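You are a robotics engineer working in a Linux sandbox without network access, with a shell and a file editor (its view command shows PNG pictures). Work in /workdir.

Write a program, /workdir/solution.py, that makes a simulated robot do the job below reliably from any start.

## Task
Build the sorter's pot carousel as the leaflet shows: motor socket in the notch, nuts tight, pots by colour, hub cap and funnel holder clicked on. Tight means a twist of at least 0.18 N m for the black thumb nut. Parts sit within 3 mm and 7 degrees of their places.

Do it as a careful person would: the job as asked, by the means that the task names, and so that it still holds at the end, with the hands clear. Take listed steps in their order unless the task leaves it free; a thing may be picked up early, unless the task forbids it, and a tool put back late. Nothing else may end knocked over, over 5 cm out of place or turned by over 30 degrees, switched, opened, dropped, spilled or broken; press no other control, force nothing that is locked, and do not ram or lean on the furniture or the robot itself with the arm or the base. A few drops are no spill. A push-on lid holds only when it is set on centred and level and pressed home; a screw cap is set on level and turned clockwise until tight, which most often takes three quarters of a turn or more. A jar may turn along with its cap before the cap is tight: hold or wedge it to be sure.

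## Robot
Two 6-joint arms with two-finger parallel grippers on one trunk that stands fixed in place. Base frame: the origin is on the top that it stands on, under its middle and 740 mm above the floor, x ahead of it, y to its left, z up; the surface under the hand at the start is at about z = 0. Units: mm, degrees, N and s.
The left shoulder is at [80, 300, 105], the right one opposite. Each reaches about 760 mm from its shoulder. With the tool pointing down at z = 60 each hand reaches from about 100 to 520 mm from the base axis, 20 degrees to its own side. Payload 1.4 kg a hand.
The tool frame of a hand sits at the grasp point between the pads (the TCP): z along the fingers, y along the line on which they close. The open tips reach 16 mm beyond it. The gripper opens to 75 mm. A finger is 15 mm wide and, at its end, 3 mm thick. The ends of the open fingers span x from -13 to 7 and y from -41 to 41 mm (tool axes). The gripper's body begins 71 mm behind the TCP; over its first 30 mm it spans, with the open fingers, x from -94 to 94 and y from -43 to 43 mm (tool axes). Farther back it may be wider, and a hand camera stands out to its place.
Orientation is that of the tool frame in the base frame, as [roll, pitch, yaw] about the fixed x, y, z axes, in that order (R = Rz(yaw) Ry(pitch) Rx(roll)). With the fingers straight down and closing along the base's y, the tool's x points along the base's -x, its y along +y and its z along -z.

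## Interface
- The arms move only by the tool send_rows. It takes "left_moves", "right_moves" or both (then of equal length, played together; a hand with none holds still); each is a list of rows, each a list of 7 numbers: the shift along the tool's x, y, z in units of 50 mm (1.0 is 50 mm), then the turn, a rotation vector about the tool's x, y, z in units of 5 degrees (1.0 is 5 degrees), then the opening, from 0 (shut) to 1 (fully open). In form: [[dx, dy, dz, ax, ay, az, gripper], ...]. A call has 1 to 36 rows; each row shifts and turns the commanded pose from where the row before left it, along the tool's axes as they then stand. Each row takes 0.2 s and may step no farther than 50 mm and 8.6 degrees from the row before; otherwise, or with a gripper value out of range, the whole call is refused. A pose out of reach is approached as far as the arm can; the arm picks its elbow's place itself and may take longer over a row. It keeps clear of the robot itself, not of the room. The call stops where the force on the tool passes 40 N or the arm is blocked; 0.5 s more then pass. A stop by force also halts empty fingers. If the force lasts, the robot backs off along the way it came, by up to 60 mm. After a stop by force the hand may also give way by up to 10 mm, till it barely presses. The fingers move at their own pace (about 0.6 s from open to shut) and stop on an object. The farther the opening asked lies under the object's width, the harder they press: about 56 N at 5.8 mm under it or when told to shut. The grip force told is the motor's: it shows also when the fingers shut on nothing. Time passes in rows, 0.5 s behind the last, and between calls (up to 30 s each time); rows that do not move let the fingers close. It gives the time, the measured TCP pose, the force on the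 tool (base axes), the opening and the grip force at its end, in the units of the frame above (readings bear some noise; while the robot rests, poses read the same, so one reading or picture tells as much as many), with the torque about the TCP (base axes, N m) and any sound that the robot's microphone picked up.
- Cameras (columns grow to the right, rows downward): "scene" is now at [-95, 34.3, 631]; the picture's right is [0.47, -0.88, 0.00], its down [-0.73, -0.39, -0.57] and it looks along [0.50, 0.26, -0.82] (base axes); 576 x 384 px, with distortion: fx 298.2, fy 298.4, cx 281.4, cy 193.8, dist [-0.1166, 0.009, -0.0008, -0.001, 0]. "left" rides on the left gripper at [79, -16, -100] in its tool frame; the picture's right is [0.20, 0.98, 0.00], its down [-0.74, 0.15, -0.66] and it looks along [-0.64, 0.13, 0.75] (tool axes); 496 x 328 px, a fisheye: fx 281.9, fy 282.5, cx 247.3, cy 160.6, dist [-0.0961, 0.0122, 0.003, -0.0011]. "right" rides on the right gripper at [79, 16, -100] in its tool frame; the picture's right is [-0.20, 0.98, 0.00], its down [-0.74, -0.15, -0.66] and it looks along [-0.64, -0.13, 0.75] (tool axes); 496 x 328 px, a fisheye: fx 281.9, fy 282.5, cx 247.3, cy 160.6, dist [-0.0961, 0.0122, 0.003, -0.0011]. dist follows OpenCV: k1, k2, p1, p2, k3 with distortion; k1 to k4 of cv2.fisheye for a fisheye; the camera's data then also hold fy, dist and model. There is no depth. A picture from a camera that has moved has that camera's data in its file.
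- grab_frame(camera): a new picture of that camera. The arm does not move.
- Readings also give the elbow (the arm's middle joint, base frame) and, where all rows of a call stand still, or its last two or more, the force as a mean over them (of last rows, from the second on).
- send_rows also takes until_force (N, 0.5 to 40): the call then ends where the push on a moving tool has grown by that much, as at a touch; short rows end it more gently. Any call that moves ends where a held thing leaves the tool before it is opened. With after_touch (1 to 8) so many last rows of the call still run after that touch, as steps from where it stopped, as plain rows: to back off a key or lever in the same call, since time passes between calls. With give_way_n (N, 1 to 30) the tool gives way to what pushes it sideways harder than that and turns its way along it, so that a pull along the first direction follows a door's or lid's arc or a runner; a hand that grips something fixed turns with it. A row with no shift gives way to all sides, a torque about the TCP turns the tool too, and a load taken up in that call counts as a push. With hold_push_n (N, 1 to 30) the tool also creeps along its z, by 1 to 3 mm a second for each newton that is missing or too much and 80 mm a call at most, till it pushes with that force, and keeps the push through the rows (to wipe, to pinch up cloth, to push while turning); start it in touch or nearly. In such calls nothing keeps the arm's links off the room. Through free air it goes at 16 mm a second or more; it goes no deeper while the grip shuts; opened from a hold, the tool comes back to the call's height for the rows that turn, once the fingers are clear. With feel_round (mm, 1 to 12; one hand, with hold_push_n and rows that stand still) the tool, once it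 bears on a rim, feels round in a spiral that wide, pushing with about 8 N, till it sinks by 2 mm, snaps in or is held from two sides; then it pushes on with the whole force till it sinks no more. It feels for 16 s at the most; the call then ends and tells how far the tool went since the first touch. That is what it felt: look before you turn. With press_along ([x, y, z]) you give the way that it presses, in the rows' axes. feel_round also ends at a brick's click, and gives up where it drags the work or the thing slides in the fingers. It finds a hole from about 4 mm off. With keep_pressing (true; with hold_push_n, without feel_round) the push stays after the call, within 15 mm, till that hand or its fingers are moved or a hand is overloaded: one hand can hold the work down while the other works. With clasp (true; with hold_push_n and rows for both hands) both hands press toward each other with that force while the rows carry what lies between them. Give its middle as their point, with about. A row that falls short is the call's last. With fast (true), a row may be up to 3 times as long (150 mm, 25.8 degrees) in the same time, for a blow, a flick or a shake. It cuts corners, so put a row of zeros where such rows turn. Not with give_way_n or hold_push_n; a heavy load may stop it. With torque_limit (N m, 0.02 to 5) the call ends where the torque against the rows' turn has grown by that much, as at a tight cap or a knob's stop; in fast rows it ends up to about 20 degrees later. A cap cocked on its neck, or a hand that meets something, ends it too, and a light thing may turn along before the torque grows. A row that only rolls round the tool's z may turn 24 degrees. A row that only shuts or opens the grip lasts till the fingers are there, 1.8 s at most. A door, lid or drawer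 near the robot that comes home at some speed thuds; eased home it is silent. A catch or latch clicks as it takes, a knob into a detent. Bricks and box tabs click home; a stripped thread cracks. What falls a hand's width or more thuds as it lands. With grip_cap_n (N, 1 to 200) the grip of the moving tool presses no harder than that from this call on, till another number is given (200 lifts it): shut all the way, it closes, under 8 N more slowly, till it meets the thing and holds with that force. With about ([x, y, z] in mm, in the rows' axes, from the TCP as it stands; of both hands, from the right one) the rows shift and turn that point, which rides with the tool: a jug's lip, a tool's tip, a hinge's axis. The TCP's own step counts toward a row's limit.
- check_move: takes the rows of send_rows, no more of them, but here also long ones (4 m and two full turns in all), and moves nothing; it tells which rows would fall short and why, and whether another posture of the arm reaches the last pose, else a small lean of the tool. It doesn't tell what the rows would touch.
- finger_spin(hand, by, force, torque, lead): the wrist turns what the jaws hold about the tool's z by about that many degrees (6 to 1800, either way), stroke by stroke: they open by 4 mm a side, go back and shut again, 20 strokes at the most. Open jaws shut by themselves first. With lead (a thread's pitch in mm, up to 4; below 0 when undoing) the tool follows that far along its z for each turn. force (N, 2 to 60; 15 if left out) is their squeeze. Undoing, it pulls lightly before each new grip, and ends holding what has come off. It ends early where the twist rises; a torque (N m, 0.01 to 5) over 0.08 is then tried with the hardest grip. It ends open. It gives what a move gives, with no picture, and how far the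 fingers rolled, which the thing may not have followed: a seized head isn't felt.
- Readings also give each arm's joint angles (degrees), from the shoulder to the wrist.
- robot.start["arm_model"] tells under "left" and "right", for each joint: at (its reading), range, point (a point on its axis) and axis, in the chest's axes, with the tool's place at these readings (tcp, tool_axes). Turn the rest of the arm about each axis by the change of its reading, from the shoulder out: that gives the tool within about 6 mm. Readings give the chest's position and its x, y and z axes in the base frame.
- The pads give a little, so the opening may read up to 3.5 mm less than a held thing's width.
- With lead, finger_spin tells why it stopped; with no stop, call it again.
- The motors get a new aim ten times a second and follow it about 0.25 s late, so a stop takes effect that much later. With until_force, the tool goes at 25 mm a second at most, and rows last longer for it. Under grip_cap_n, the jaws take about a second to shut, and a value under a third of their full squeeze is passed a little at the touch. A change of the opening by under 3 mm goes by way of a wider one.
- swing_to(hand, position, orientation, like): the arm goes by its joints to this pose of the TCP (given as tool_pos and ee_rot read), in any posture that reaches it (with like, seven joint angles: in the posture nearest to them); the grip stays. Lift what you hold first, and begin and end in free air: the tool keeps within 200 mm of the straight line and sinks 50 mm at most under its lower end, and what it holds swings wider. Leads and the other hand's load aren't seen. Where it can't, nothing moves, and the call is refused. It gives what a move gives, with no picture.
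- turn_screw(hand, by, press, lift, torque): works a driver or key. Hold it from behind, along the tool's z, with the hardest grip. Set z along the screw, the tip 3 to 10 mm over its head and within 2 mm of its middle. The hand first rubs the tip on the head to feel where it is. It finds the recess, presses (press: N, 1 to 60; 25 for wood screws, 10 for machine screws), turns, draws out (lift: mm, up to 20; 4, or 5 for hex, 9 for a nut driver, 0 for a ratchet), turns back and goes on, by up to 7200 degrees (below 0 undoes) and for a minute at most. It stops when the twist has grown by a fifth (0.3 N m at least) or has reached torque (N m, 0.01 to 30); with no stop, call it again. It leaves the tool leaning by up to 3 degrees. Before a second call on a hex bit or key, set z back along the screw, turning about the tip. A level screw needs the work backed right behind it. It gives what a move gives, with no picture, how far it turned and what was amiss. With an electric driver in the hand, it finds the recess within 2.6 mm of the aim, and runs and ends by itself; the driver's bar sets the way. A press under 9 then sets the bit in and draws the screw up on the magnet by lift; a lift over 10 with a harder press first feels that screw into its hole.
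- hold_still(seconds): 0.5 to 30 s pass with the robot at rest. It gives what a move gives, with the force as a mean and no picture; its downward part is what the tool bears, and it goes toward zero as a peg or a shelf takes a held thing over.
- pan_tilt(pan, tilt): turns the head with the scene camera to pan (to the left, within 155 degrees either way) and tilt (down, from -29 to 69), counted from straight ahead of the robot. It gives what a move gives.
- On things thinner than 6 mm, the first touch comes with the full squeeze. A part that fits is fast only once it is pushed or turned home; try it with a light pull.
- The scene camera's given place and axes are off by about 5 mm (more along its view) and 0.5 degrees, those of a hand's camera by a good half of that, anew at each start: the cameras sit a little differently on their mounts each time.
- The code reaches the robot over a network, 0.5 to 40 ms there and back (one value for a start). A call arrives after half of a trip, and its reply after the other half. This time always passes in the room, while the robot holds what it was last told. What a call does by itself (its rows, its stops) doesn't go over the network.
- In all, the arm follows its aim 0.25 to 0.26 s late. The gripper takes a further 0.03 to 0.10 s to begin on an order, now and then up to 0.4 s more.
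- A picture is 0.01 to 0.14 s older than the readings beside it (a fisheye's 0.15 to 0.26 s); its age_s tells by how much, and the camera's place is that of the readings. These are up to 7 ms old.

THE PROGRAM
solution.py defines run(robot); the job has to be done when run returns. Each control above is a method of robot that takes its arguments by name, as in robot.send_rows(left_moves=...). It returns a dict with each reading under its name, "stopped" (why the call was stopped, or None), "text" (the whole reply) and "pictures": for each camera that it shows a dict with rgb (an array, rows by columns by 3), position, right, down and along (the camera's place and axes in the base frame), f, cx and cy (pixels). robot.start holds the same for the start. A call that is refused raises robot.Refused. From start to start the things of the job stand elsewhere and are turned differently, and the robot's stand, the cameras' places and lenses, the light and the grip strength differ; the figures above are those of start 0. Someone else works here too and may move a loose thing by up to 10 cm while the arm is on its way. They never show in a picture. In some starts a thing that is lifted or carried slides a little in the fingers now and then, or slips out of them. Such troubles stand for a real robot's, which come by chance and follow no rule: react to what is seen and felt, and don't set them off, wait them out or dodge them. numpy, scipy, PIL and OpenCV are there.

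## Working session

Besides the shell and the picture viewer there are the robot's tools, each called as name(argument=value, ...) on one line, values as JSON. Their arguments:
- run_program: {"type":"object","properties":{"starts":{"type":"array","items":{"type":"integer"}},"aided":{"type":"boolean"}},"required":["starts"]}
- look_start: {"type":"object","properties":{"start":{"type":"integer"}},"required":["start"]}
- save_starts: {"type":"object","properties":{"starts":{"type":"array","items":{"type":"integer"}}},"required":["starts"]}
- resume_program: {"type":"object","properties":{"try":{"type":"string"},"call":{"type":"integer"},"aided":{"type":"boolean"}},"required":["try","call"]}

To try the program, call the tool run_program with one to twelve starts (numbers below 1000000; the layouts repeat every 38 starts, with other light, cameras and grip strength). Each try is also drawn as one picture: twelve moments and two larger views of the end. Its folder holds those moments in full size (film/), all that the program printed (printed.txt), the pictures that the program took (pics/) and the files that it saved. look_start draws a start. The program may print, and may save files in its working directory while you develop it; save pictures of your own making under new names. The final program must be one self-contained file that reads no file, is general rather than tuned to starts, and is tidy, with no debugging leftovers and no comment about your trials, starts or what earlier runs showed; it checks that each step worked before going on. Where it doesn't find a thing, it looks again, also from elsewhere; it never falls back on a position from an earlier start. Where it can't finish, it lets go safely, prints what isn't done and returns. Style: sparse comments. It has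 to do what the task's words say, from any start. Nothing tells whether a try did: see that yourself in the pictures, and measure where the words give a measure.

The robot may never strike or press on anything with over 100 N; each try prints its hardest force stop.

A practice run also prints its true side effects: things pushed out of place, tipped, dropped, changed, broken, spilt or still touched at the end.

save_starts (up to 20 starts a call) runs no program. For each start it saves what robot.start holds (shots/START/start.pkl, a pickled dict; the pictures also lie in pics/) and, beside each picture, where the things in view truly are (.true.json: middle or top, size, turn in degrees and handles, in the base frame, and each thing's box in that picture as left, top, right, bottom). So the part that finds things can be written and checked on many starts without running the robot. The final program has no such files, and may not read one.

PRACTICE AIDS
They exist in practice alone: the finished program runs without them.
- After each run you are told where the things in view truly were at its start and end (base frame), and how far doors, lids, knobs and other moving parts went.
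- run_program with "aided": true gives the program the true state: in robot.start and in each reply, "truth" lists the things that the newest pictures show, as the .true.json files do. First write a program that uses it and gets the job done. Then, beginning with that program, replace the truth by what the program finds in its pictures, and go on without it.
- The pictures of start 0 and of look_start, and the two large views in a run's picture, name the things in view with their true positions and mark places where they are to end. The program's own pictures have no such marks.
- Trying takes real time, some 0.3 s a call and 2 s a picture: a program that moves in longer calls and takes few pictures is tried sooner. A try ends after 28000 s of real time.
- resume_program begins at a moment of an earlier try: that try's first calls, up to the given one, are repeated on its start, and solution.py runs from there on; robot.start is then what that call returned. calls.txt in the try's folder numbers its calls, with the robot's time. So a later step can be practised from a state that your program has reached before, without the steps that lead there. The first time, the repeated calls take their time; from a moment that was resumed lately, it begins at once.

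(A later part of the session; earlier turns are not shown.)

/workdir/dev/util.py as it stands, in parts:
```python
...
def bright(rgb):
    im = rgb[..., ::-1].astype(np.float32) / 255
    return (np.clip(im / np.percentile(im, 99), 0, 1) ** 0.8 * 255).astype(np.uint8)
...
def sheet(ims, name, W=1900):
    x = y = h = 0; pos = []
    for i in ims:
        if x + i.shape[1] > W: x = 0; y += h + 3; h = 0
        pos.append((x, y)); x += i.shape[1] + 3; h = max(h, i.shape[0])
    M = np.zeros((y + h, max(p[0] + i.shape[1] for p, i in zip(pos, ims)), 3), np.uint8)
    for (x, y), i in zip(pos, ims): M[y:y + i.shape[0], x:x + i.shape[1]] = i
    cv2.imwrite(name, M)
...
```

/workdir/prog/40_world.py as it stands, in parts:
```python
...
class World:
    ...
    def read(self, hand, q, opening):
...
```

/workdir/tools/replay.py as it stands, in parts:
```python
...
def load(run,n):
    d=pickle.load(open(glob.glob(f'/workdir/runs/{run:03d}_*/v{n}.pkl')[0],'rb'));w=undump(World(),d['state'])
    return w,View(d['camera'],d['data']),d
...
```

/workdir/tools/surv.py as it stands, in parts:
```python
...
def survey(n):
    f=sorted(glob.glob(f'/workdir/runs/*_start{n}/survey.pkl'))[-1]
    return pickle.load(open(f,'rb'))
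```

```bash
cd /workdir && cat prog/70_job.py dev/hooks.py dev/util.py dev/e2.py dev/e4.py dev/s1.py dev/s2.py
```

```text
# ---------------------------------------------------------------- picking and placing

UP = np.array([0, 0, 1.0])
SLID, MOVED = np.array([4, 1, 4, 3, 8, 3.0]), np.array([6, 6, 0.5, 0.3, 0.3, 8])
SEARCH = [(0, 0)] * 3 + [(r * np.cos(a), r * np.sin(a)) for r, n in ((0.8, 5), (1.6, 7)) for a in np.arange(n) * 2 * np.pi / n + r]
STEP = 7.5


class Job:
    def __init__(self, robot):
        self.robot, self.world = robot, World()
        take_readings(self.world, robot.start)
        self.arms = {hand: Arm(robot, self.world, hand) for hand in SIDE}
        self.finger_views = dict.fromkeys(SIDE, 0)

    def picture(self, camera):
        return View(camera, self.robot.grab_frame(camera=camera)['pictures'][camera])

    def look(self, hand, *wanted):
        """Takes a picture and corrects the estimate by all that is near. Gives the parts that were seen."""
        world, view = self.world, self.picture(hand)
        held = world.held(hand)
        if held:
            world.loosen(held, 0.03 * SLID)
        elif self.finger_views[hand] < 4:
            self.finger_views[hand] += world.see_fingers(view)
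        back = inv(world.pose(world.camera(view)))
        away = {p: norm(apply(back @ world.pose(p), p.kind.shape.middle)) for p in world.known() if not p.kind.rough}
        near = sorted((p for p in away if away[p] < 330 or p in wanted), key=lambda p: away[p] / p.kind.shape.radius)
        strays = {p: (SLID, p) if p is held else (MOVED, world.parts['base'] if p.done else p) for p in wanted}
        return [p for p in near if p.parent not in SIDE or p is held if world.see(view, p, *strays.get(p, ()))]

    def load(self, hand):
        part = self.world.held(hand)
        if part:
            balls = solid_balls(part.kind.solids)
            return np.c_[apply(self.world.between(hand, part)[0], balls[:, :3]), balls[:, 3]]

    def travel(self, hand, q, settle=False):
        arm = self.arms[hand]
        if arm.adrift:
            arm.swing(arm.aim)
        way = Room(self.world, hand).path(arm.q, q, max(arm.opening, self.world.opening[hand]), self.load(hand))
        if way is None:
            raise Trouble('no clear way')
        if not (arm.settle(way, tries=1) if settle else arm.send(arm.glide(way), rest=2)):
            raise Trouble('the arm was stopped')

    def park(self, hand):
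        if np.abs(self.arms[hand].q - PARKED).max() > 5:
            self.travel(hand, PARKED)

    def over(self, hand, tool, rise):
        """Readings about so far over a tool pose, as far as the joints allow."""
        room, opening = Room(self.world, hand), max(self.arms[hand].opening, self.world.opening[hand])
        poses = np.array([shift(0, 0, k * rise * up) @ tool @ shift(0, 0, -k * rise * (1 - up))
                          for k in (1, 0.8, 0.6, 0.4) for up in (0.5, 1, 0)])
        q = np.clip(room.joints(poses), LOW + 4, HIGH - 4)
        q = q[np.isfinite(q).all(1)]
        if not len(q):
            raise Trouble('a pose is out of reach')
        gap = np.min(room.clearance(q, opening, self.load(hand)), 0)
        return q[np.argmax(np.minimum(gap, 18) - 0.2 * np.arange(len(q)))]

    def reach(self, hand, tool, tolerance=1.5, pace=0.4):
        """Goes straight to a tool pose nearby."""
        arm, now = self.arms[hand], self.world.pose(hand)
        step = untwist(inv(now) @ tool)
        way = [self.world.joints(hand, now @ twist(step * k)) for k in ([1] if norm(step[:3]) < 25 else [0.5, 1])]
        if not arm.settle(way, pace, tolerance):
            raise Trouble('the arm was stopped')

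    def approach(self, part, hand, grasp, opening):
        """Brings the open fingers round a part, with a look at each stage."""
        world, arm = self.world, self.arms[hand]
        self.park('left' if hand == 'right' else 'right')
        arm.opening = opening
        self.travel(hand, self.over(hand, world.pose(part) @ grasp, 75))
        if part not in self.look(hand, part):
            raise Trouble(f'the {part.name} is not where it was')
        self.travel(hand, self.over(hand, world.pose(part) @ grasp @ shift(0, 0, -22), 0), settle=True)
        if part not in self.look(hand, part):
            raise Trouble(f'the {part.name} is not where it was')
        self.reach(hand, world.pose(part) @ grasp, 1.0)
        self.look(hand, part)
        if norm(untwist(world.between(part, hand)[0] @ inv(grasp))[:3]) > 1.5:
            self.reach(hand, world.pose(part) @ grasp, 1.0)

    def pick(self, part, hand, grip, grasp):
        world, arm = self.world, self.arms[hand]
        self.approach(part, hand, grasp, min(grip.width + SPREAD, 75))
        arm.grip(0)
        self.trace('gripped', world.opening[hand], grip.width)
        if abs(world.opening[hand] + 1 - grip.width) > 3.5:
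            arm.grip(min(grip.width + SPREAD, 75))
            raise Trouble(f'the fingers missed the {part.name}')
        world.attach(part, hand)
        world.loosen(part, (0.7, 1.5, 0.5, 1.5, 1, 1.5))
        world.centre(part, hand, grip.point)
        arm.send(arm.glide([self.over(hand, world.pose(hand), 40)], 0.5), rest=2)
        self.look(hand, part)

    def seat(self, part):
        """The part that carries this one, and the place on it."""
        parts, name = self.world.parts, sort_of(part)
        host = parts[{'turntable': 'motor', 'cap': 'turntable', 'pot': 'turntable', 'funnel': 'holder'}.get(name, 'base')]
        seat = inv(SEATS.get(host.name, np.eye(4))) @ SEATS[part.name]
        if name == 'pot':
            seat = rz(-90 * np.round(heading(self.world.between(parts['base'], host)[0]) / 90)) @ seat
        return host, seat

    def best_turn(self, part, hand, goal, rise):
        """Of the yaws that look alike, the one that suits the arm best."""
        room, turns = Room(self.world, hand), np.arange(0, 360, 360 // (part.kind.turns or 72))
        tool = goal @ rz(turns) @ inv(self.world.between(hand, part)[0])
        q = [room.joints(T) for T in (tool, shift(0, 0, rise) @ tool, tool @ shift(0, 0, -22))]
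        cost = strain(q[0]) + 0.3 * strain(q[1]) + 0.1 * strain(q[2])
        for k in range(3):
            ok = np.isfinite(cost)
            if ok.any():
                cost[ok] += squeeze(*room.clearance(q[k][ok], min(self.world.opening[hand] + SPREAD, 75))) * (0.3 if k else 1)
        if not np.isfinite(cost.min()):
            raise Trouble(f'the {part.name} cannot be set down as it is held')
        if sort_of(part) == 'nut':
            cost = cost + 0.2 * sum(np.minimum(np.roll(cost, k), 4) for k in range(1, 13))
        return rz(turns[np.argmin(cost)])

    def place(self, part, hand, host, seat, gates):
        world, arm = self.world, self.arms[hand]
        seat = seat @ self.best_turn(part, hand, world.pose(host) @ seat, gates[0] + 6)

        def tool(height, aside=(0, 0)):
            return world.pose(host) @ seat @ shift(*aside, height) @ inv(world.between(hand, part)[0])

        def error():
            return untwist(inv(seat) @ world.between(host, part)[0])

        self.travel(hand, self.over(hand, tool(gates[0]), 45))
        self.look(hand, part, host)
        self.travel(hand, self.over(hand, tool(gates[0] + 14), 0), settle=True)
        self.look(hand, part, host)
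        for gate in gates:
            for aside in SEARCH:
                q = world.joints(hand, tool(gate, aside))
                nod = np.eye(6)[1] / jacobian(hand, q, fk(hand, q)[:3, 3])[2, 1]
                arm.settle([q + 5 * nod], 0.4, 0.5)
                arm.send([arm.aim - k * nod + np.eye(6)[1] * FRICTION for k in (3, 6, 9)], rest=2)
                self.look(hand, part, host)
                self.trace('gate', gate, aside, error())
                if error()[2] < gate - 1.5 or sort_of(part) == 'nut' and norm(error()[:2]) < 1.0 and error()[2] < gate + 0.3:
                    break
            else:
                raise Trouble(f'the {part.name} does not go in')
        if sort_of(part) == 'nut':
            return seat
        arm.send(arm.glide([world.joints(hand, tool(0))], 0.2), rest=1)
        self.trace('down', error())
        for force in (6, 12, 18, 24, 30, 36) if part.name in ('cap', 'holder') else (5,):
            q = world.joints(hand, tool(0))
            point = apply(fk(hand, q) @ inv(tool(0)) @ world.pose(host) @ seat, np.zeros(3))
            arm.send(np.linspace(arm.aim, arm.pushing(q, point, -force * UP), 4)[1:], rest=2)
            self.trace('press', force, error(), arm.q - q)
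            if 'click' in arm.reply['text']:
                break
        arm.send(np.linspace(arm.aim, arm.pushing(q, point, -2 * UP), 4)[1:], rest=2)
        self.look(hand, part, host)
        self.trace('end', error())
        return seat

    def back_off(self, hand):
        world, arm = self.world, self.arms[hand]
        arm.opening = min(world.opening[hand] + SPREAD, 75) if arm.opening == 0 else arm.opening
        arm.send([arm.q + arm.sag(arm.q)], rest=4)
        arm.send(arm.glide([self.over(hand, world.pose(hand) @ shift(0, 0, -22), 0)], 0.4), rest=2)

    def release(self, part, hand, host, T):
        self.world.put(part, T, (0.6, 0.6, 0.2, 0.3, 0.3, 1.0), host)
        self.back_off(hand)
        seen = part in self.look(hand, part)
        self.trace('released', seen, untwist(inv(T) @ self.world.between(host, part)[0]))
        return seen

    def free_turns(self, nut, hand, tool):
        """Which of these tool poses round a nut, given from its seat, are clear at both ends of its thread."""
        room, free = Room(self.world, hand, [nut]), np.ones(len(tool), bool)
        for height in (0, 6):
            q = room.joints(self.world.pose(self.world.parts['base']) @ SEATS[nut.name] @ shift(0, 0, height) @ tool)
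            free &= np.isfinite(strain(q)) & (slack(q) > 5) & (np.abs(q[:, 4] - 90) < 55)
            for opening in (25, 37):
                if free.any():
                    tips, rest = room.clearance(q[free], opening)
                    free[free] = (tips > 1.5) & (rest > 5)
        return free

    def stroke(self, nut, hand):
        """The tool poses, from a nut's seat, of the longest clockwise stroke that a hand can make; and its worth."""
        best = (-np.inf, None)
        for lean in (0, 6, -6, 12, -12, 18, 24, 30, 36):
            tool = nut.kind.grips[0].pose(np.arange(360, 0, -STEP), lean)
            free = np.tile(self.free_turns(nut, hand, tool), 2)
            runs = [np.argmin(np.r_[free[k:k + 19], False]) for k in range(len(tool))]
            k = int(np.argmax(runs))
            worth = runs[k] * STEP / (1 + abs(lean) / 25)
            if runs[k] > 3 and worth > best[0]:
                best = worth, np.roll(tool, -k, 0)[:runs[k]]
        return best

    def sweep(self, hand, poses, **options):
        """Goes through tool poses that lie a step apart."""
        arm, way = self.arms[hand], np.array([self.world.joints(hand, T) for T in poses])
        lead = 0.8 * FRICTION * np.clip(np.diff([arm.q, *way], axis=0) / 0.2, -1, 1)
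        return arm.send([q + arm.sag(q) + d for q, d in zip(way, lead)], rest=1, **options)

    def start_nut(self, nut, hand):
        """Gives a nut that is held on its stud the first turn, and lets go."""
        world, base = self.world, self.world.parts['base']
        now = inv(SEATS[nut.name]) @ world.between(base, nut)[0]
        tool = rz(heading(now) - STEP * np.arange(1, 13)) @ inv(world.between(hand, nut)[0])
        count = np.argmin(np.r_[self.free_turns(nut, hand, tool), False])
        if count:
            self.sweep(hand, world.pose(base) @ SEATS[nut.name] @ shift(0, 0, now[2, 3] - 2) @ tool[:count])
        self.look(hand, nut, base)
        self.trace('started', count, untwist(inv(SEATS[nut.name]) @ world.between(base, nut)[0]))
        return self.release(nut, hand, base, SEATS[nut.name] @ shift(0, 0, 5.5))

    def tighten(self, nut, hand):
        world, base, seat = self.world, self.world.parts['base'], SEATS[nut.name]
        plans = {h: self.stroke(nut, h) for h in SIDE}
        hand = max(SIDE, key=lambda h: plans[h][0] * (1.5 if h == hand else 1))
        arm, tool = self.arms[hand], plans[hand][1]
        if tool is None:
            raise Trouble(f'no hand can turn the {nut.name}')
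        self.trace('stroke', hand, len(tool) * STEP, plans[hand][0])
        self.approach(nut, hand, tool[0], 37)
        turned = stops = 0
        for k in range(150):
            height = (inv(seat) @ world.between(base, nut)[0])[2, 3]
            poses = world.pose(base) @ seat @ shift(0, 0, max(height, 0)) @ tool
            arm.grip(0)
            if abs(world.opening[hand] - 24.5) > 3.5:
                raise Trouble(f'the fingers missed the {nut.name}')
            through = self.sweep(hand, shift(0, 0, -0.5) @ poses[1:], torque_limit=0.25)
            at = int(np.argmin(norm(poses[:, :3, :3] - world.pose(hand)[:3, :3], axis=(1, 2))))
            turned, stops = turned + at * STEP, 0 if through else stops + 1
            self.trace('turn', k, at, turned, height, world.opening[hand], arm.aim - arm.q, arm.reply[hand + '_ft_torque'])
            arm.grip(37)
            world.put(nut, seat @ shift(0, 0, max(height - at * STEP / 360, 0)), (0.1, 0.1, 0.3, 0.1, 0.1, 0.1), base)
            world.loosen(base, (0.7, 0.7, 0.02, 0.02, 0.02, 0.7))
            if stops >= 2:
                break
            self.sweep(hand, poses[:at + 1][::-1])
            if k % 2 == 0 or stops:
                self.look(hand, nut, base)
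                self.sweep(hand, [world.pose(base) @ seat @ shift(0, 0, max(height, 0)) @ tool[0]])
        self.back_off(hand)
        self.look(hand, nut, base)
        self.trace('tight', untwist(inv(seat) @ world.between(base, nut)[0]))

    def fit(self, part):
        world = self.world
        host, seat = self.seat(part)
        hand, grip, grasp, stop, cost = next_leg(world, part, world.pose(host) @ seat)
        self.trace('leg', part.name, hand, cost, stop is not None)
        self.pick(part, hand, grip, grasp)
        if stop is not None:
            T = self.place(part, hand, None, stop, [4])
            self.release(part, hand, None, T)
            return self.fit(part)
        seat = self.place(part, hand, host, seat, GATES[sort_of(part)])
        if sort_of(part) == 'nut':
            self.start_nut(part, hand)
            checkpoint(self, 'tighten')
            self.tighten(part, hand)
        else:
            self.release(part, hand, host, seat)
        part.done = True
import traceback
class Spy:
    def __init__(s, robot): s.r, s.n, s.start, s.Refused, s.truth, s.last = robot, 0, robot.start, robot.Refused, {}, None
    def __getattr__(s, name):
        f = getattr(s.r, name)
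        def call(**kw):
            s.n += 1; r = f(**kw); s.last = r
            if r.get('stopped'): print('   STOP', s.n, name, r['stopped'][:200])
            extra = [l for l in r['text'].split('\n') if not l.startswith(('left_', 'right_', 'time', 'chest', 'head pan', 'left joints allow', 'right joints allow')) and l.strip()]
            if extra and name not in ('grab_frame', 'check_move'): print('   TEXT', s.n, name, ' | '.join(extra)[:300])
            if name == 'grab_frame': s.truth = true_poses(r.get('truth')); s.raw = r.get('truth')
            return r
        return call
def dump(job):
    w = job.world; nm = lambda p: p if p is None or isinstance(p, str) else ('@' + p.name)
    nodes = lambda d: {k: (n.T, nm(n.parent), n.done) for k, n in d.items()}
    return dict(x=w.x.copy(), P=w.P.copy(), q=dict(w.q), opening=dict(w.opening), parts=nodes(w.parts), cameras=nodes(w.cameras), feet=nodes(w.feet),
                arms={h: (a.aim, a.bias, a.opening, a.adrift) for h, a in job.arms.items()} if hasattr(job, 'arms') else None, fv=getattr(job, 'finger_views', None), n=job.robot.n)
def undump(w, d, job=None):
    w.x, w.P, w.q, w.opening = d['x'].copy(), d['P'].copy(), dict(d['q']), dict(d['opening'])
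    for g in ('parts', 'cameras', 'feet'):
        for k, (T, p, done) in d[g].items():
            n = getattr(w, g)[k]; n.T, n.done = T, done; n.parent = w.parts[p[1:]] if p and p[0] == '@' else p
    if job:
        for h, v in d['arms'].items(): a = job.arms[h]; a.aim, a.bias, a.opening, a.adrift = v
        job.finger_views = d['fv']; job.robot.n = d['n']
    return w
def checkpoint(job, tag):
    pickle.dump(dump(job), open(f'ck{job.robot.n}.pkl', 'wb')); print(f'CK {job.robot.n} {tag}  t={job.robot.last["time"] if job.robot.last and "time" in job.robot.last else 0} cpu={time.process_time():.0f}')
def _trace(job, *a): print(f'[{job.robot.n}]', *[np.round(x, 2) if isinstance(x, (float, tuple)) else x for x in a], flush=True)
Job.trace = _trace
_picture, _look, _see = Job.picture, Job.look, World.see
LAST = {}
def picture(job, camera):
    data = job.robot.grab_frame(camera=camera)['pictures'][camera]
    LAST['v'] = v = View(camera, data); LAST['s'] = []
    pickle.dump(dict(state=dump(job), camera=camera, data=data, truth=job.robot.raw), open(f'v{job.robot.n}.pkl', 'wb'))
    return v
def see(w, view, part, *a, **k):
    f = _see(w, view, part, *a, **k)
    if f: LAST['s'].append(f'{part.name.replace(" ", "")[:6]}{"*" if w.P[part.at, part.at].trace() > 3 else ""} {f.score:.2f}/{f.surprise:.0f}')
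    return f
def look(job, hand, *wanted, **k):
    seen = _look(job, hand, *wanted, **k); w = job.world; out = ''
    for p in wanted:
        if p is None: continue
        if p not in seen: out += f' MISSED {p.name}'
        elif p.name in job.robot.truth and 'nut' not in p.name:
            e = untwist(inv(job.robot.truth[p.name]) @ w.pose(p)); out += f' {p.name[:6]}~{(w.pose(p) @ np.r_[p.kind.shape.middle, 1] - job.robot.truth[p.name] @ np.r_[p.kind.shape.middle, 1])[:3].round(1)}'
    print(f'  look {job.robot.n} {hand[0]}', ', '.join(LAST['s']), out)
    cv2.imwrite(f'o{job.robot.n:03d}.jpg', overlay(w, LAST['v'], 2, str(job.robot.n), [p for p in w.known() if p in seen or p in wanted]))
    return seen
Job.picture, Job.look, World.see = picture, look, see
def resume(robot, run, n):
    import glob
    job = Job(Spy(robot)); d = pickle.load(open((glob.glob(f'/workdir/runs/{run:03d}_*/ck{n}.pkl') + glob.glob(f'/workdir/runs/{run:03d}_*/v{n}.pkl'))[0], 'rb'))
    undump(job.world, d.get('state', d), job); return job


import pickle, time, os, sys
np.set_printoptions(precision=2, suppress=True, linewidth=170)
TRUE = {'carousel base': ('base', (-25, 0, -93.5)), 'stepper motor': ('motor', (0, 3.5, -48.5)), 'motor plate': ('plate', (0, 0, -3)),
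        'black thumb nut': ('nut', (0, 0, -7)), 'hub cap': ('cap', (0, 0, -8)), 'turntable': ('turntable', (0, 0, -11)),
        'funnel holder': ('holder', (34.4, 0, -10)), 'feed funnel': ('funnel', (0, 0, -23)),
        'grey pot tray': ('grey tray', (0, 0, -5)), 'white motor tray': ('white tray', (0, 0, -20)), 'shirt basket': ('basket', (0, 0, -40)),
        'carousel leaflet': ('leaflet', (0, 0, 0)), **{f'{c} sorting pot': (f'{c} pot', (0, 0, -18)) for c in COLOURS}}
def true_poses(truth):
    out = {}
    for t in truth or []:
        if t['name'] not in TRUE: continue
        n, off = TRUE[t['name']]
        if n == 'nut': n = 'second nut' if 'first nut' in out else 'first nut'
        T = shift(*t['centre']) @ rz(t['yaw'] + (90 if 'tray' in n else 0)) @ shift(*off)
        if n == 'leaflet': T = shift(t['centre'][0] - 96, t['centre'][1], 0) @ rz(t['yaw'] + 90) @ ry(27)
        if n == 'funnel' and t.get('tilt', 0) > 3: T = shift(*t['centre']) @ rz(t['yaw']) @ ry(t['tilt']) @ shift(*off)
        out[n] = T
    return out
def bright(rgb):
    im = rgb[..., ::-1].astype(np.float32) / 255
    return (np.clip(im / np.percentile(im, 99), 0, 1) ** 0.8 * 255).astype(np.uint8)
def overlay(w, v, sc=2, label='', parts=None):
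    im = cv2.resize(bright(v.rgb), None, fx=sc, fy=sc, interpolation=cv2.INTER_CUBIC)
    for p in parts or w.known():
        T = w.between(w.camera(v), p)[0]
        P, a, pa = v.outline(p.kind.shape, T, w.scene(v, [p]), most=int(np.clip(900 * p.kind.shape.radius / norm(T[:3, 3]), 25, 300)))
        for u in v.pixels(apply(T, P)):
            cv2.circle(im, (int((u[0] + .5) * sc * 16 - 8), int((u[1] + .5) * sc * 16 - 8)), 10, (255, 0, 255), -1, cv2.LINE_AA, 4)
    cv2.putText(im, label, (3, 14), 0, .5, (0, 0, 0), 3); cv2.putText(im, label, (3, 14), 0, .5, (0, 255, 255))
    return im
def sheet(ims, name, W=1900):
    x = y = h = 0; pos = []
    for i in ims:
        if x + i.shape[1] > W: x = 0; y += h + 3; h = 0
        pos.append((x, y)); x += i.shape[1] + 3; h = max(h, i.shape[0])
    M = np.zeros((y + h, max(p[0] + i.shape[1] for p, i in zip(pos, ims)), 3), np.uint8)
    for (x, y), i in zip(pos, ims): M[y:y + i.shape[0], x:x + i.shape[1]] = i
    cv2.imwrite(name, M)
def qfine(r, hand):
    q = np.delete(r[hand + '_joint angles'], 2); p = fk(hand, q)[:3, 3]; J = jacobian(hand, q, p)[:3]
    return q + J.T @ np.linalg.solve(J @ J.T + 2 * np.eye(3), r[hand + '_tool_pos'] - p)
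def all_truth(n):
    import json, glob
    seen = {}; nuts = []
    for f in sorted(glob.glob(f'/workdir/shots/{n % 38}/pics/*.true.json')):
        t = json.load(open(f))
        for x in (t if isinstance(t, list) else t['things']):
            if 'nut' in x['name']:
                if all(norm(np.subtract(x['centre'], o['centre'])) > 8 for o in nuts): nuts.append(x)
            else: seen[x['name']] = x
    TP = true_poses([*seen.values(), *nuts]); y = TP['plate'][1, 3]
    TP.setdefault('white tray', TP['plate'] @ rz(90) @ shift(8, -35, -12))
    TP.setdefault('grey tray', TP['turntable'] @ rz(90) @ shift(-38, -42, -4))
    TP.setdefault('basket', shift(340, y - 334, 0)); TP.setdefault('leaflet', shift(515, y + 238, 0) @ ry(27))
    return TP
LAYOUT = 33
def run(robot):
    job = Job(Spy(robot)); w = job.world
    for k, T in all_truth(LAYOUT).items(): w.put(w.parts[k], T, (2, 2, .3, .1, .1, 2))
    for h, a in job.arms.items(): a.swing(a.q + [0, -6, -10, -3, 0, 0]); a.send([], rest=1); job.look(h)
    for name in SEATS:
        checkpoint(job, name)
        try: job.fit(w.parts[name])
        except Trouble as e: print('TROUBLE', e); break
    checkpoint(job, 'end')
def run(robot):
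    job = resume(robot, RUN, CALL); w = job.world
    for name in SEATS:
        if w.parts[name].done: continue
        checkpoint(job, name)
        try: job.fit(w.parts[name])
        except Trouble as e: print('TROUBLE', e); break
        except Exception: traceback.print_exc(); break
    checkpoint(job, 'end')
def run(robot):
    job = Job(Spy(robot)); w = job.world; out = []; t0 = time.time()
    def shot(cam):
        d = job.robot.grab_frame(camera=cam)['pictures'][cam]
        out.append(dict(state=dump(job), camera=cam, data=d, truth=job.robot.raw))
    for h, a in job.arms.items(): a.swing(a.q + [0, -6, -10, -3, 0, 0])
    for pan in (50, 10, -30):
        job.robot.pan_tilt(pan=pan, tilt=52); shot('scene')
    for h, a in job.arms.items(): shot(h); a.swing(PARKED)
    for pan in (-30, 10, 50):
        job.robot.pan_tilt(pan=pan, tilt=52); shot('scene')
    pickle.dump(out, open('survey.pkl', 'wb')); print('real', t0, time.time())
def run(robot):
    R = Spy(robot); bx = [t for t in robot.start['truth'] if t['name'] == 'carousel base'][0]['centre'][0]
    mode = {245: 'up', 345: 'close', 342: 'out', 284: 'side'}[int(bx)]
    def mv(rows, **k): return R.send_rows(right_moves=[[x / 50, y / 50, z / 50, a / 5, b / 5, c / 5, g] for x, y, z, a, b, c, g in rows], **k)
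    def chk(tag):
        r = R.grab_frame(camera='right'); s = [t for t in r['truth'] if 'shirt' in t['name'] and 'top_z' in t]
        top = s[0]['top_z'] if s else None; print(mode, tag, 'top', top, 'tcp', R.pos, s[0]['centre'] if s else None, int(time.time() - t0)); return top is not None and top > R.pos[2] - 25
    def go(rows, **k): R.pos = mv(rows, **k)['right_tool_pos']
    t0 = time.time()
    if mode == 'close': go([(0, 0, 0, 0, 0, 0, 0.1)] * 3); go([(0, 0, -10, 0, 0, 0, 0.1)] * 6)
    if mode == 'up': go([(0, 0, -5, 0, 0, 0, 1)] * 12)
    if mode == 'out': go([(-10, 0, 0, 0, 0, 0, 1)] * 3 + [(0, 0, -10, 0, -2, 0, 1)] * 6)
    if mode == 'side': go([(0, -10, 0, 0, 0, 0, 1)] * 4 + [(0, 0, -10, 0, 0, 0, 1)] * 6)
    if not chk('first'): return
    go([(0, 0, 0, 0, 0, 0, 0)] * 3 + [(0, 0, 0, 0, 0, 0, 1)] * 3)
    if not chk('shut-open'): return
    go([(0, 0, 0, 0, 0, 24, 1)] * 3 + [(0, 0, 0, 0, 0, -24, 1)] * 3)
    if not chk('roll'): return
    go([(0, 0, 45, 0, 0, 0, 1), (0, 0, 0, 0, 0, 0, 1), (0, 0, -45, 0, 0, 0, 1), (0, 0, 0, 0, 0, 0, 1)] * 2, fast=True)
    if not chk('jerk'): return
    go([(0, 0, 0, 0, -8, 0, 1)] * 5); chk('tilt')
```

```bash
cd /workdir && cat tools/ed.py tools/lib.py tools/replay.py tools/dims.py tools/surv.py tools/t_plan.py tools/tab.py; python3 - <<'E'
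import json
d=json.load(open('shots/0/pics/000_scene.true.json'))
for t in d['things']: print(t)
E
```

```text
def sub(f,a,b):
    f='/workdir/'+f; s=open(f).read(); assert s.count(a)==1,(f,a[:60],s.count(a)); open(f,'w').write(s.replace(a,b))
def between(f,a,z,b):
    """replace from the start of a up to (not including) z"""
    f='/workdir/'+f; s=open(f).read(); assert s.count(a)==1,(f,a,s.count(a)); i=s.index(a); j=s.index(z,i+len(a)) if z else len(s); open(f,'w').write(s[:i]+b+s[j:])
import glob,pickle,json,time,sys
for _f in sorted(glob.glob('/workdir/prog/*.py')): exec(compile(open(_f).read(),_f,'exec'))
exec(compile(open('/workdir/dev/util.py').read(),'util','exec'))
exec(open('/workdir/tools/lib.py').read())
src=open('/workdir/dev/hooks.py').read();exec(src[src.index('def dump'):src.index('def checkpoint')])
def load(run,n):
    d=pickle.load(open(glob.glob(f'/workdir/runs/{run:03d}_*/v{n}.pkl')[0],'rb'));w=undump(World(),d['state'])
    return w,View(d['camera'],d['data']),d
def diag(w,v,p,stray=np.zeros(6),sc=4):
    T,B=w.between(w.camera(v),p);R=np.kron(np.eye(2),p.T[:3,:3])
    others=w.scene(v,[p])
    f=v.refine(p.kind.shape,T,B@w.P@B.T+R.T@np.diag(np.square(stray))@R+.02*np.eye(6),others)
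    if f is None: print(p.name,'not in view');return np.zeros((9,9,3),np.uint8)
    P,al,pa=v.outline(p.kind.shape,f.T,others);uv,n,J=v.traces(f.T,P,al);d,s,keyed=v.match(uv,n,pa,.8)
    hit=ramp(np.abs(d),1.8,.8)*ramp(s,.08,.3)
    print(p.name,f'score {f.score:.2f} surprise {f.surprise:.1f} n {f.count}',untwist(inv(T)@f.T),{PAINTS[a]+'/'+PAINTS[b]:(int(m.sum()),round(float(hit[m].mean()),2)) for a,b in {tuple(sorted(x)) for x in pa} for m in [(np.sort(pa,1)==(a,b)).all(1)]})
    lo=np.maximum(uv.min(0)-12,0).astype(int);hi=(uv.max(0)+12).astype(int);sc=min(sc*2,max(2,int(800/max(hi-lo))))
    im=cv2.resize(bright(v.rgb)[lo[1]:hi[1],lo[0]:hi[0]],None,fx=sc,fy=sc,interpolation=cv2.INTER_CUBIC)
    for u,h in zip(uv,hit): cv2.circle(im,tuple((((u-lo+.5)*sc-.5)*16).astype(int)),20,(0,int(255*h),int(255*(1-h))),-1,cv2.LINE_AA,4)
    return im
if __name__=='__main__' and len(sys.argv)>3:
    ims=[]
    for n in sys.argv[2].split(','):
        w,v,d=load(int(sys.argv[1]),int(n))
        ims+=[diag(w,v,w.parts[k],eval(sys.argv[4]) if len(sys.argv)>4 else np.zeros(6)) for k in sys.argv[3].split(',')]
    sheet(ims,'view/a.png',1700)
def ck(run,n): return undump(World(),pickle.load(open(glob.glob(f'/workdir/runs/{run:03d}_*/ck{n}.pkl')[0],'rb')))
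def views(run,ns,name='view/a.png',sc=.62):
    sheet([cv2.resize(cv2.imread(glob.glob(f'/workdir/runs/{run:03d}_*/o{n:03d}.jpg')[0]),None,fx=sc,fy=sc,interpolation=cv2.INTER_AREA) for n in ns],name)
exec(open('/workdir/tools/replay.py').read().replace('__main__','x'))
def fitdims(make,p0,views,steps=(.8,.4,.2,.1),stray=np.array([1,1,.5,1,1,1.]),fixed=()):
    """views: (run,n,part). make(name,**p) gives a Shape."""
    D=[]
    for run,n,k in views:
        w,v,d=load(run,n);p=w.parts[k];T,B=w.between(w.camera(v),p)
        D.append([k,v,T,B@w.P@B.T+np.diag(stray**2),w.scene(v,[p]),T])
    def cost(p,keep=False):
        tot=0
        for e in D:
            k,v,T,prior,others,last=e;sh=make(k,**p)
            if keep: f=v.refine(sh,T,prior,others)
            else: f=Fit(v,T,untwist(inv(T)@last),prior,lambda y:v.outline(sh,T@twist(y),others),1.2)
            if f is None or f.count==0: continue
            if keep: e[5]=f.T
            P,al,pa=v.outline(sh,f.T,others);uv,n,J=v.traces(f.T,P,al);d,s,keyed=v.match(uv,n,pa,.8)
            tot+=np.mean(np.exp(-d**2/.6)*ramp(s,.05,.3))-.004*f.surprise
        return tot/len(D)
    p=dict(p0);cost(p,True)
    for st in steps:
        for rep in range(2):
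            best=cost(p)
            for key in p:
                if key in fixed: continue
                for sg in (1,-1):
                    moved=False
                    while True:
                        t={**p,key:p[key]+sg*st};c=cost(t)
                        if c>best+1e-4: p,best,moved=t,c,True
                        else: break
                    if moved: break
            cost(p,True)
        print(st,round(best,3),{k:round(x,2) for k,x in p.items()},flush=True)
    return p
def show(views,stray=MOVED*.3,size=500):
    ims=[]
    for run,n,k in views:
        w,v,d=load(run,n);i=diag(w,v,w.parts[k],stray);ims.append(cv2.resize(i,None,fx=size/max(i.shape),fy=size/max(i.shape)))
    sheet(ims,'view/a.png',1600)
exec(open('/workdir/tools/replay.py').read().replace('__main__','x'))
def survey(n):
    f=sorted(glob.glob(f'/workdir/runs/*_start{n}/survey.pkl'))[-1]
    return pickle.load(open(f,'rb'))
exec(open('/workdir/tools/lib.py').read())
names=sys.argv[2].split(',') if len(sys.argv)>2 else list(SEATS)
for n in eval(sys.argv[1]):
    TP=all_truth(n);w=World();t0=time.time();out=''
    for h in SIDE: w.read(h,np.array([0,-30,60,80,90,0.]),75)
    for k,T in TP.items(): w.put(w.parts[k],T,np.zeros(6))
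    for k in SEATS:
        p=w.parts[k];goal=TP['base']@SEATS[k]
        if p.T is None: out+=f' {k}?';continue
        if k in names:
          out+=f' {k[:3]}:'
          for leg in range(4):
            try: r=next_leg(w,p,goal)
            except Trouble: out+='FAIL';break
            lean=np.degrees(np.arctan2(-r[2][2,0],-r[2][2,2]))
            out+=f'{r[0][0]}{lean:.0f}'+'abcdefghijklmnopq'[p.kind.grips.index(r[1])]*(p.kind.grips.index(r[1])>0)+(f'({r[4]:.0f})' if r[4]>3 else '')
            if r[3] is None: break
            out+='>';T=r[3]
            if 90<tilt(T)<110: T=resting(p.kind,T@shift(0,0,23)@ry(-32)@shift(0,0,-23),0)
            w.put(p,T,np.zeros(6))
        w.put(p,goal,np.zeros(6))
    print(n,f'{time.time()-t0:.0f}s',out,flush=True)
import json,glob
import collections
rows=collections.defaultdict(list)
for s in range(38):
    th={}
    for c in ['scene','left','right']:
        for t in json.load(open(f'shots/{s}/pics/000_{c}.true.json'))['things']:
            k=(t['name'],tuple(t['centre']))
            th.setdefault(k,t)
            if c=='scene' and 'box' in t: th[k]['vis']=1
    for k,t in th.items(): rows[t['name']].append((s,t))
for n,l in rows.items():
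    print('==',n,len(l), set(tuple(t.get('size',[])) for s,t in l))
    print('  ',' '.join(f"{s}:({t['centre'][0]:.0f},{t['centre'][1]:.0f},{t['centre'][2]:.0f}|{t.get('yaw',0):.0f}{'' if t.get('tilt',0)==0 else ' T%d'%t['tilt']}){'' if t.get('vis') else '*'}" for s,t in l))
{'name': 'carousel base', 'centre': [245.0, 356.0, 94.0], 'size': [220.0, 140.0, 187.0], 'yaw': 94.0, 'tilt': 0, 'foot_top_z': [0.0, 187.0], 'box': [182, 122, 282, 222]}
{'name': 'stepper motor', 'centre': [241.0, 148.0, 53.0], 'size': [42.0, 49.0, 97.0], 'yaw': -57.0, 'tilt': 0, 'foot_top_z': [4.0, 101.0], 'box': [294, 195, 315, 228]}
{'name': 'motor plate', 'centre': [342.0, 102.0, 15.0], 'size': [124.0, 42.0, 6.0], 'yaw': -90.0, 'tilt': 0, 'foot_top_z': [12.0, 18.0], 'box': [313, 179, 365, 211]}
{'name': 'turntable', 'centre': [388.0, 675.0, 15.0], 'size': [176.0, 176.0, 22.0], 'yaw': -90.0, 'tilt': 0, 'foot_top_z': [4.0, 26.0], 'box': [147, 97, 194, 135]}
{'name': 'red sorting pot', 'centre': [251.0, 582.0, 22.0], 'size': [46.0, 44.0, 36.0], 'yaw': -65.0, 'tilt': 0, 'foot_top_z': [4.0, 40.0], 'box': [157, 140, 176, 159]}
{'name': 'yellow sorting pot', 'centre': [402.0, 547.0, 22.0], 'size': [46.0, 44.0, 36.0], 'yaw': 9.0, 'tilt': 0, 'foot_top_z': [4.0, 40.0]}
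{'name': 'green sorting pot', 'centre': [248.0, 731.0, 22.0], 'size': [46.0, 44.0, 36.0], 'yaw': -90.0, 'tilt': 0, 'foot_top_z': [4.0, 40.0], 'box': [119, 124, 138, 143]}
{'name': 'blue sorting pot', 'centre': [121.0, 500.0, 18.0], 'size': [46.0, 44.0, 36.0], 'yaw': -23.0, 'tilt': 0, 'foot_top_z': [0.0, 36.0], 'box': [147, 184, 169, 207]}
{'name': 'feed funnel', 'centre': [438.0, -21.0, 31.0], 'size': [48.0, 48.0, 46.0], 'yaw': -90.0, 'tilt': 0, 'foot_top_z': [8.0, 54.0], 'box': [389, 169, 410, 188]}
{'name': 'black thumb nut', 'centre': [100.0, 163.0, 7.0], 'size': [26.0, 26.0, 14.0], 'yaw': 168.0, 'tilt': 0, 'foot_top_z': [0.0, 14.0], 'box': [264, 259, 276, 272]}
{'name': 'black thumb nut', 'centre': [258.0, -47.0, 11.0], 'size': [26.0, 26.0, 14.0], 'yaw': 119.0, 'tilt': 0, 'foot_top_z': [4.0, 18.0], 'box': [378, 241, 390, 253]}
{'name': 'hub cap', 'centre': [468.0, 442.0, 8.0], 'size': [24.0, 24.0, 16.0], 'yaw': 155.0, 'tilt': 0, 'foot_top_z': [0.0, 16.0], 'box': [246, 118, 254, 126]}
{'name': 'funnel holder', 'centre': [435.0, 97.0, 14.0], 'size': [91.0, 54.0, 20.0], 'yaw': -90.0, 'tilt': 0, 'foot_top_z': [4.0, 24.0], 'box': [336, 160, 371, 182]}
{'name': 'teal club t-shirt', 'centre': [355.0, -240.0, 37.0], 'corners': [[237.0, -170.0, 13.0], [293.0, -325.0, 14.0], [442.0, -314.0, 8.0], [390.0, -147.0, 8.0]], 'top_z': 114.0, 'own_corners': [[416.0, -252.0, 6.0], [338.0, -264.0, 6.0], [341.0, -142.0, 5.0], [393.0, -317.0, 6.0]], 'lies_open': 0.19, 'neck': [242.0, -190.0, 6.0], 'box': [423, 201, 514, 294]}
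{'name': 'shirt basket', 'centre': [340.0, -232.0, 40.0], 'size': [340.0, 260.0, 80.0], 'yaw': 180.0, 'tilt': 0, 'foot_top_z': [0.0, 80.0], 'box': [396, 166, 539, 348]}
{'name': 'carousel leaflet', 'centre': [612.0, 340.0, 133.0], 'size': [420.0, 193.0, 265.0], 'yaw': -88.0, 'tilt': 0, 'foot_top_z': [0.0, 265.0], 'box': [242, 4, 394, 148]}
```

```bash
cd /workdir && cat > /tmp/a.py <<'E'
exec(open('/workdir/tools/surv.py').read())
S=survey(38)
print([(s['camera']) for s in S])
ims=[cv2.resize(bright(s['data']['rgb']),None,fx=1.1,fy=1.1) for s in S]
sheet(ims,'view/a.png',1920)
E
python3 /tmp/a.py
```

```text
['scene', 'scene', 'scene', 'left', 'right', 'scene', 'scene', 'scene']
```

View /workdir/view/a.png

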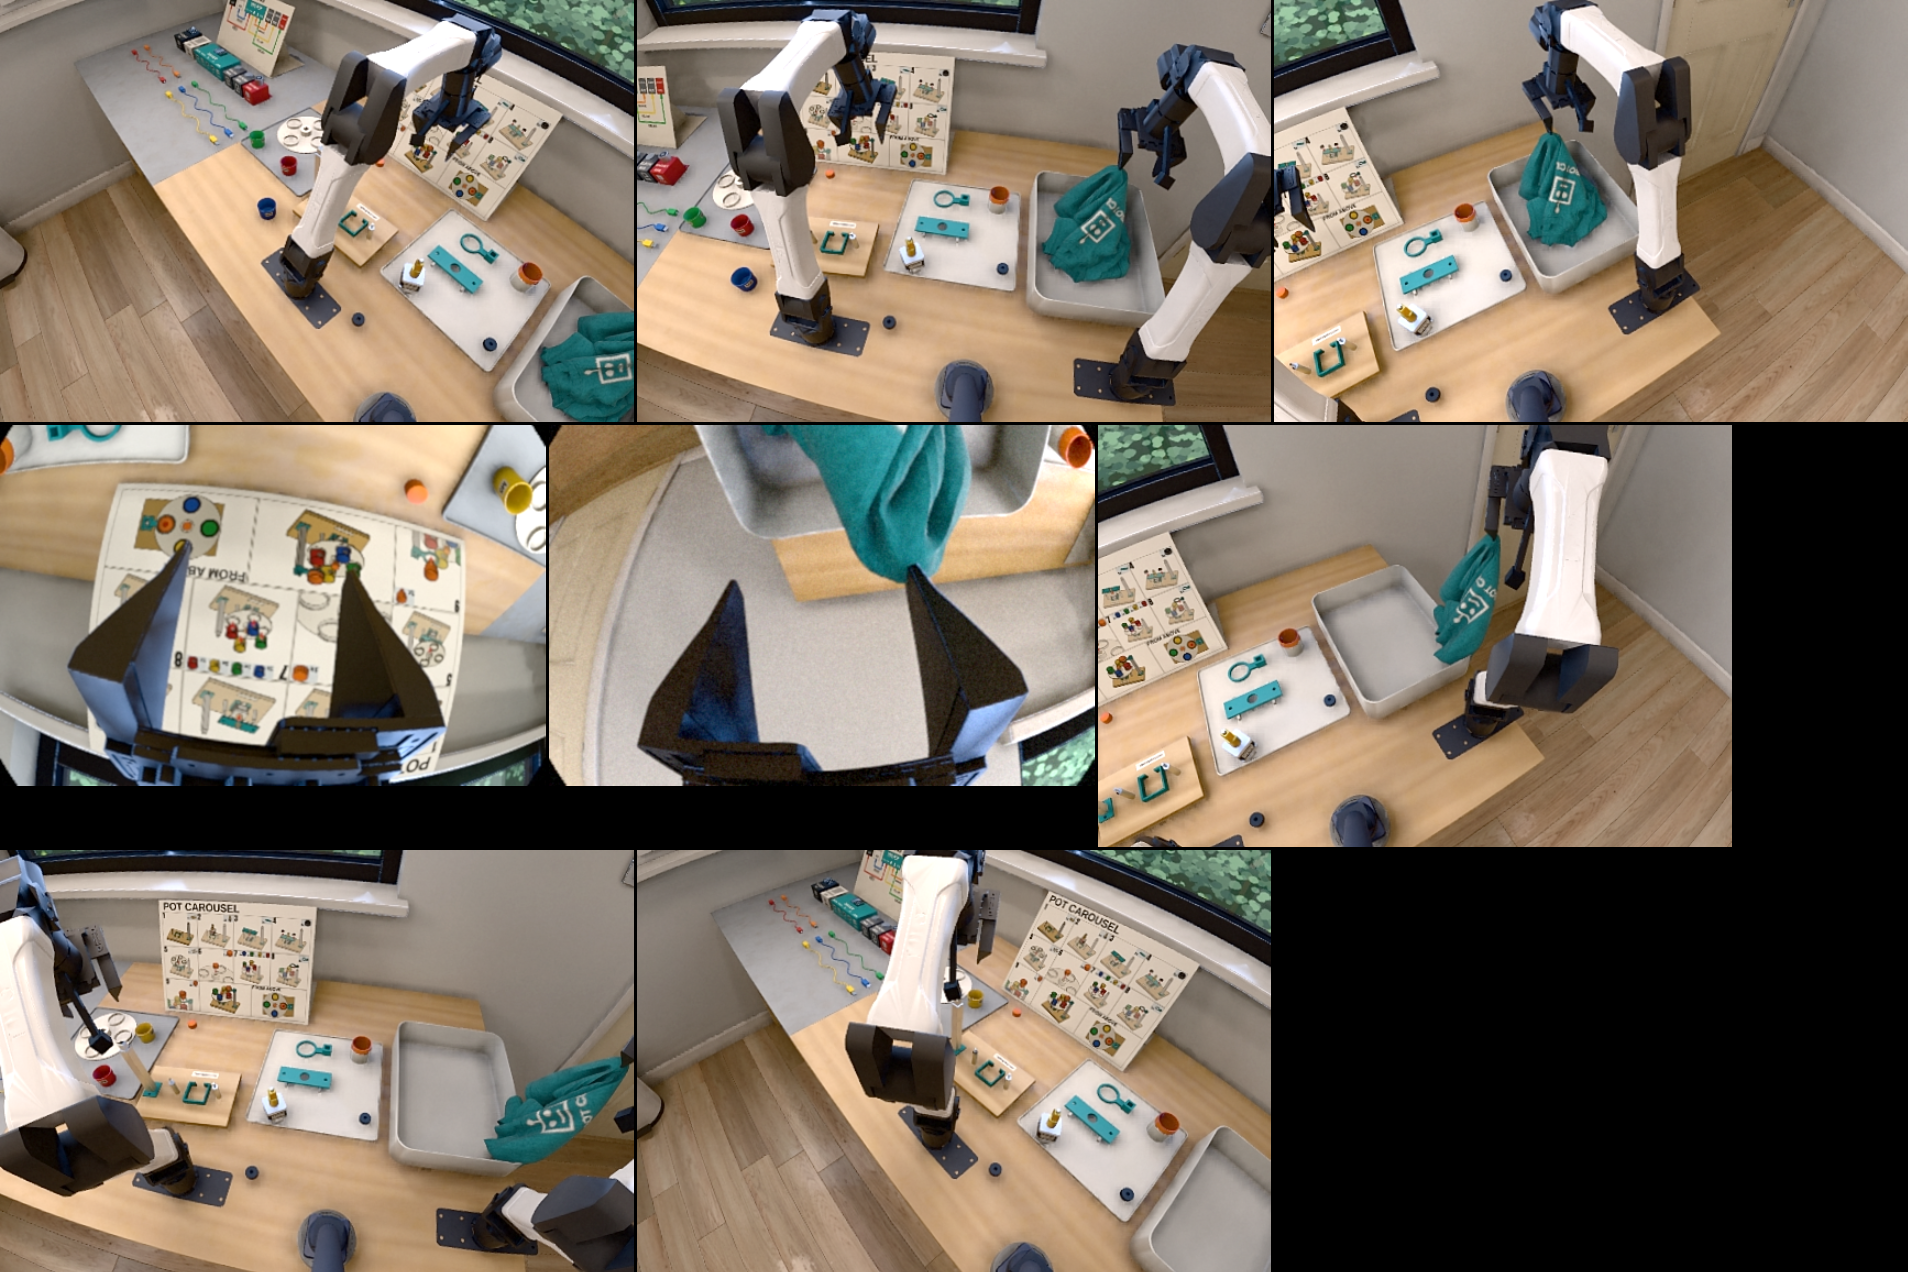

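```bash
cd /workdir && for s in 38 39 40 43; do echo == $s; cut -c1-220 runs/018_start$s/printed.txt | head -20; ls runs/018_start$s/pics | tr '\n' ' '; done; cat > /tmp/a.py <<'E'
exec(open('/workdir/tools/surv.py').read())
ims=[]
for n in (0,1,2,5,6,23,25,30,34,36):
    im=cv2.imread(f'/workdir/shots/{n}/pics/000_right.png')[...,::-1]
    d=pickle.load(open(f'/workdir/shots/{n}/start.pkl','rb'))
    t=[t for t in json.load(open(f'/workdir/shots/{n}/pics/000_right.true.json'))['things'] if 'shirt' in t['name'] and 'top_z' in t][0]
    print(n,d['right_tool_pos'],t['centre'],t['top_z'],d['right_wrist_force'])
    ims.append(cv2.resize(bright(im),None,fx=.95,fy=.95))
sheet(ims,'view/a.png',1920)
E
python3 /tmp/a.py
```

```text
== 38
   TEXT 1 send_rows right hand out of reach, approached as far as the arm can: row 6 (row 6: joint 4 at its end (1 is at the shoulder); short by 5.0 mm and 0.0 degrees)
up first top 139.0 tcp [395.8, -296.1, 144.7] [346.0, -243.0, 40.0] 13
up shut-open top 139.0 tcp [395.7, -295.9, 144.7] [348.0, -244.0, 40.0] 37
up roll top 141.0 tcp [395.9, -296.4, 145.1] [351.0, -245.0, 39.0] 63
up jerk top 140.0 tcp [395.5, -297.0, 144.5] [350.0, -245.0, 39.0] 82
up tilt top 136.0 tcp [398.3, -295.9, 144.6] [351.0, -245.0, 38.0] 94
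000_left.json 000_left.png 000_right.json 000_right.png 000_scene.json 000_scene.png 002_right.json 002_right.png 004_right.json 004_right.png 007_right.json 007_right.png 009_right.json 009_right.png 011_right.json 011_right.png == 39
   TEXT 2 send_rows right hand out of reach, approached as far as the arm can: row 3 (row 3: joint 4 at its end (1 is at the shoulder); short by 5.0 mm and 0.0 degrees)
close first top 143.0 tcp [398.0, -296.0, 146.8] [348.0, -249.0, 43.0] 57
close shut-open top 144.0 tcp [396.9, -296.5, 146.7] [347.0, -243.0, 40.0] 76
close roll top 143.0 tcp [398.7, -298.1, 146.2] [352.0, -245.0, 39.0] 99
close jerk top 143.0 tcp [399.5, -298.9, 146.3] [351.0, -244.0, 39.0] 120
close tilt top 146.0 tcp [398.1, -296.9, 144.9] [352.0, -244.0, 40.0] 134
000_left.json 000_left.png 000_right.json 000_right.png 000_scene.json 000_scene.png 004_right.json 004_right.png 006_right.json 006_right.png 009_right.json 009_right.png 011_right.json 011_right.png 013_right.json 013_right.png == 40
out first top 167.0 tcp [424.5, -296.7, 175.1] [362.0, -246.0, 48.0] 29
out shut-open top 169.0 tcp [424.4, -296.7, 175.0] [367.0, -249.0, 45.0] 53
out roll top 174.0 tcp [423.9, -296.4, 179.8] [376.0, -249.0, 45.0] 77
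out jerk top 174.0 tcp [423.9, -296.1, 179.5] [376.0, -248.0, 44.0] 101
out tilt top 174.0 tcp [424.4, -297.2, 176.7] [377.0, -248.0, 44.0] 115
000_left.json 000_left.png 000_right.json 000_right.png 000_scene.json 000_scene.png 002_right.json 002_right.png 004_right.json 004_right.png 007_right.json 007_right.png 009_right.json 009_right.png 011_right.json 011_right.png == 43
   TEXT 1 send_rows right hand out of reach, approached as far as the arm can: row 7 (row 7: joint 4 at its end (1 is at the shoulder); short by 5.0 mm and 0.0 degrees)
side first top 141.0 tcp [394.9, -334.4, 148.0] [347.0, -252.0, 43.0] 17
side shut-open top 107.0 tcp [395.2, -334.7, 147.9] [348.0, -257.0, 37.0] 45
000_left.json 000_left.png 000_right.json 000_right.png 000_scene.json 000_scene.png 002_right.json 002_right.png 004_right.json 004_right.png 0 [397.8, -296.5, 120.1] [355.0, -240.0, 37.0] 114.0 [-0.8, 0.6, -0.2]
1 [396.8, -295.6, 120.1] [346.0, -242.0, 38.0] 121.0 [0.2, 0.5, 0.4]
2 [397.1, -295.8, 119.5] [344.0, -241.0, 37.0] 117.0 [-0.2, 0.4, 0.5]
5 [396.4, -295.9, 122.5] [342.0, -242.0, 38.0] 118.0 [0.7, 0.8, -0.3]
6 [397.9, -296.1, 119.9] [344.0, -241.0, 37.0] 120.0 [0.3, 0.8, -0.2]
23 [396.6, -295.5, 118.7] [344.0, -242.0, 38.0] 120.0 [-0.5, -0.3, -0.5]
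25 [396.8, -296.0, 119.2] [345.0, -241.0, 37.0] 116.0 [0.8, -0.4, 0.2]
30 [397.0, -295.7, 119.2] [343.0, -241.0, 37.0] 115.0 [-0.4, -0.4, 0.4]
34 [396.7, -295.7, 119.5] [346.0, -243.0, 37.0] 118.0 [0.0, 0.2, 0.4]
36 [396.9, -296.1, 120.8] [345.0, -241.0, 37.0] 116.0 [0.3, 0.0, -0.9]
```

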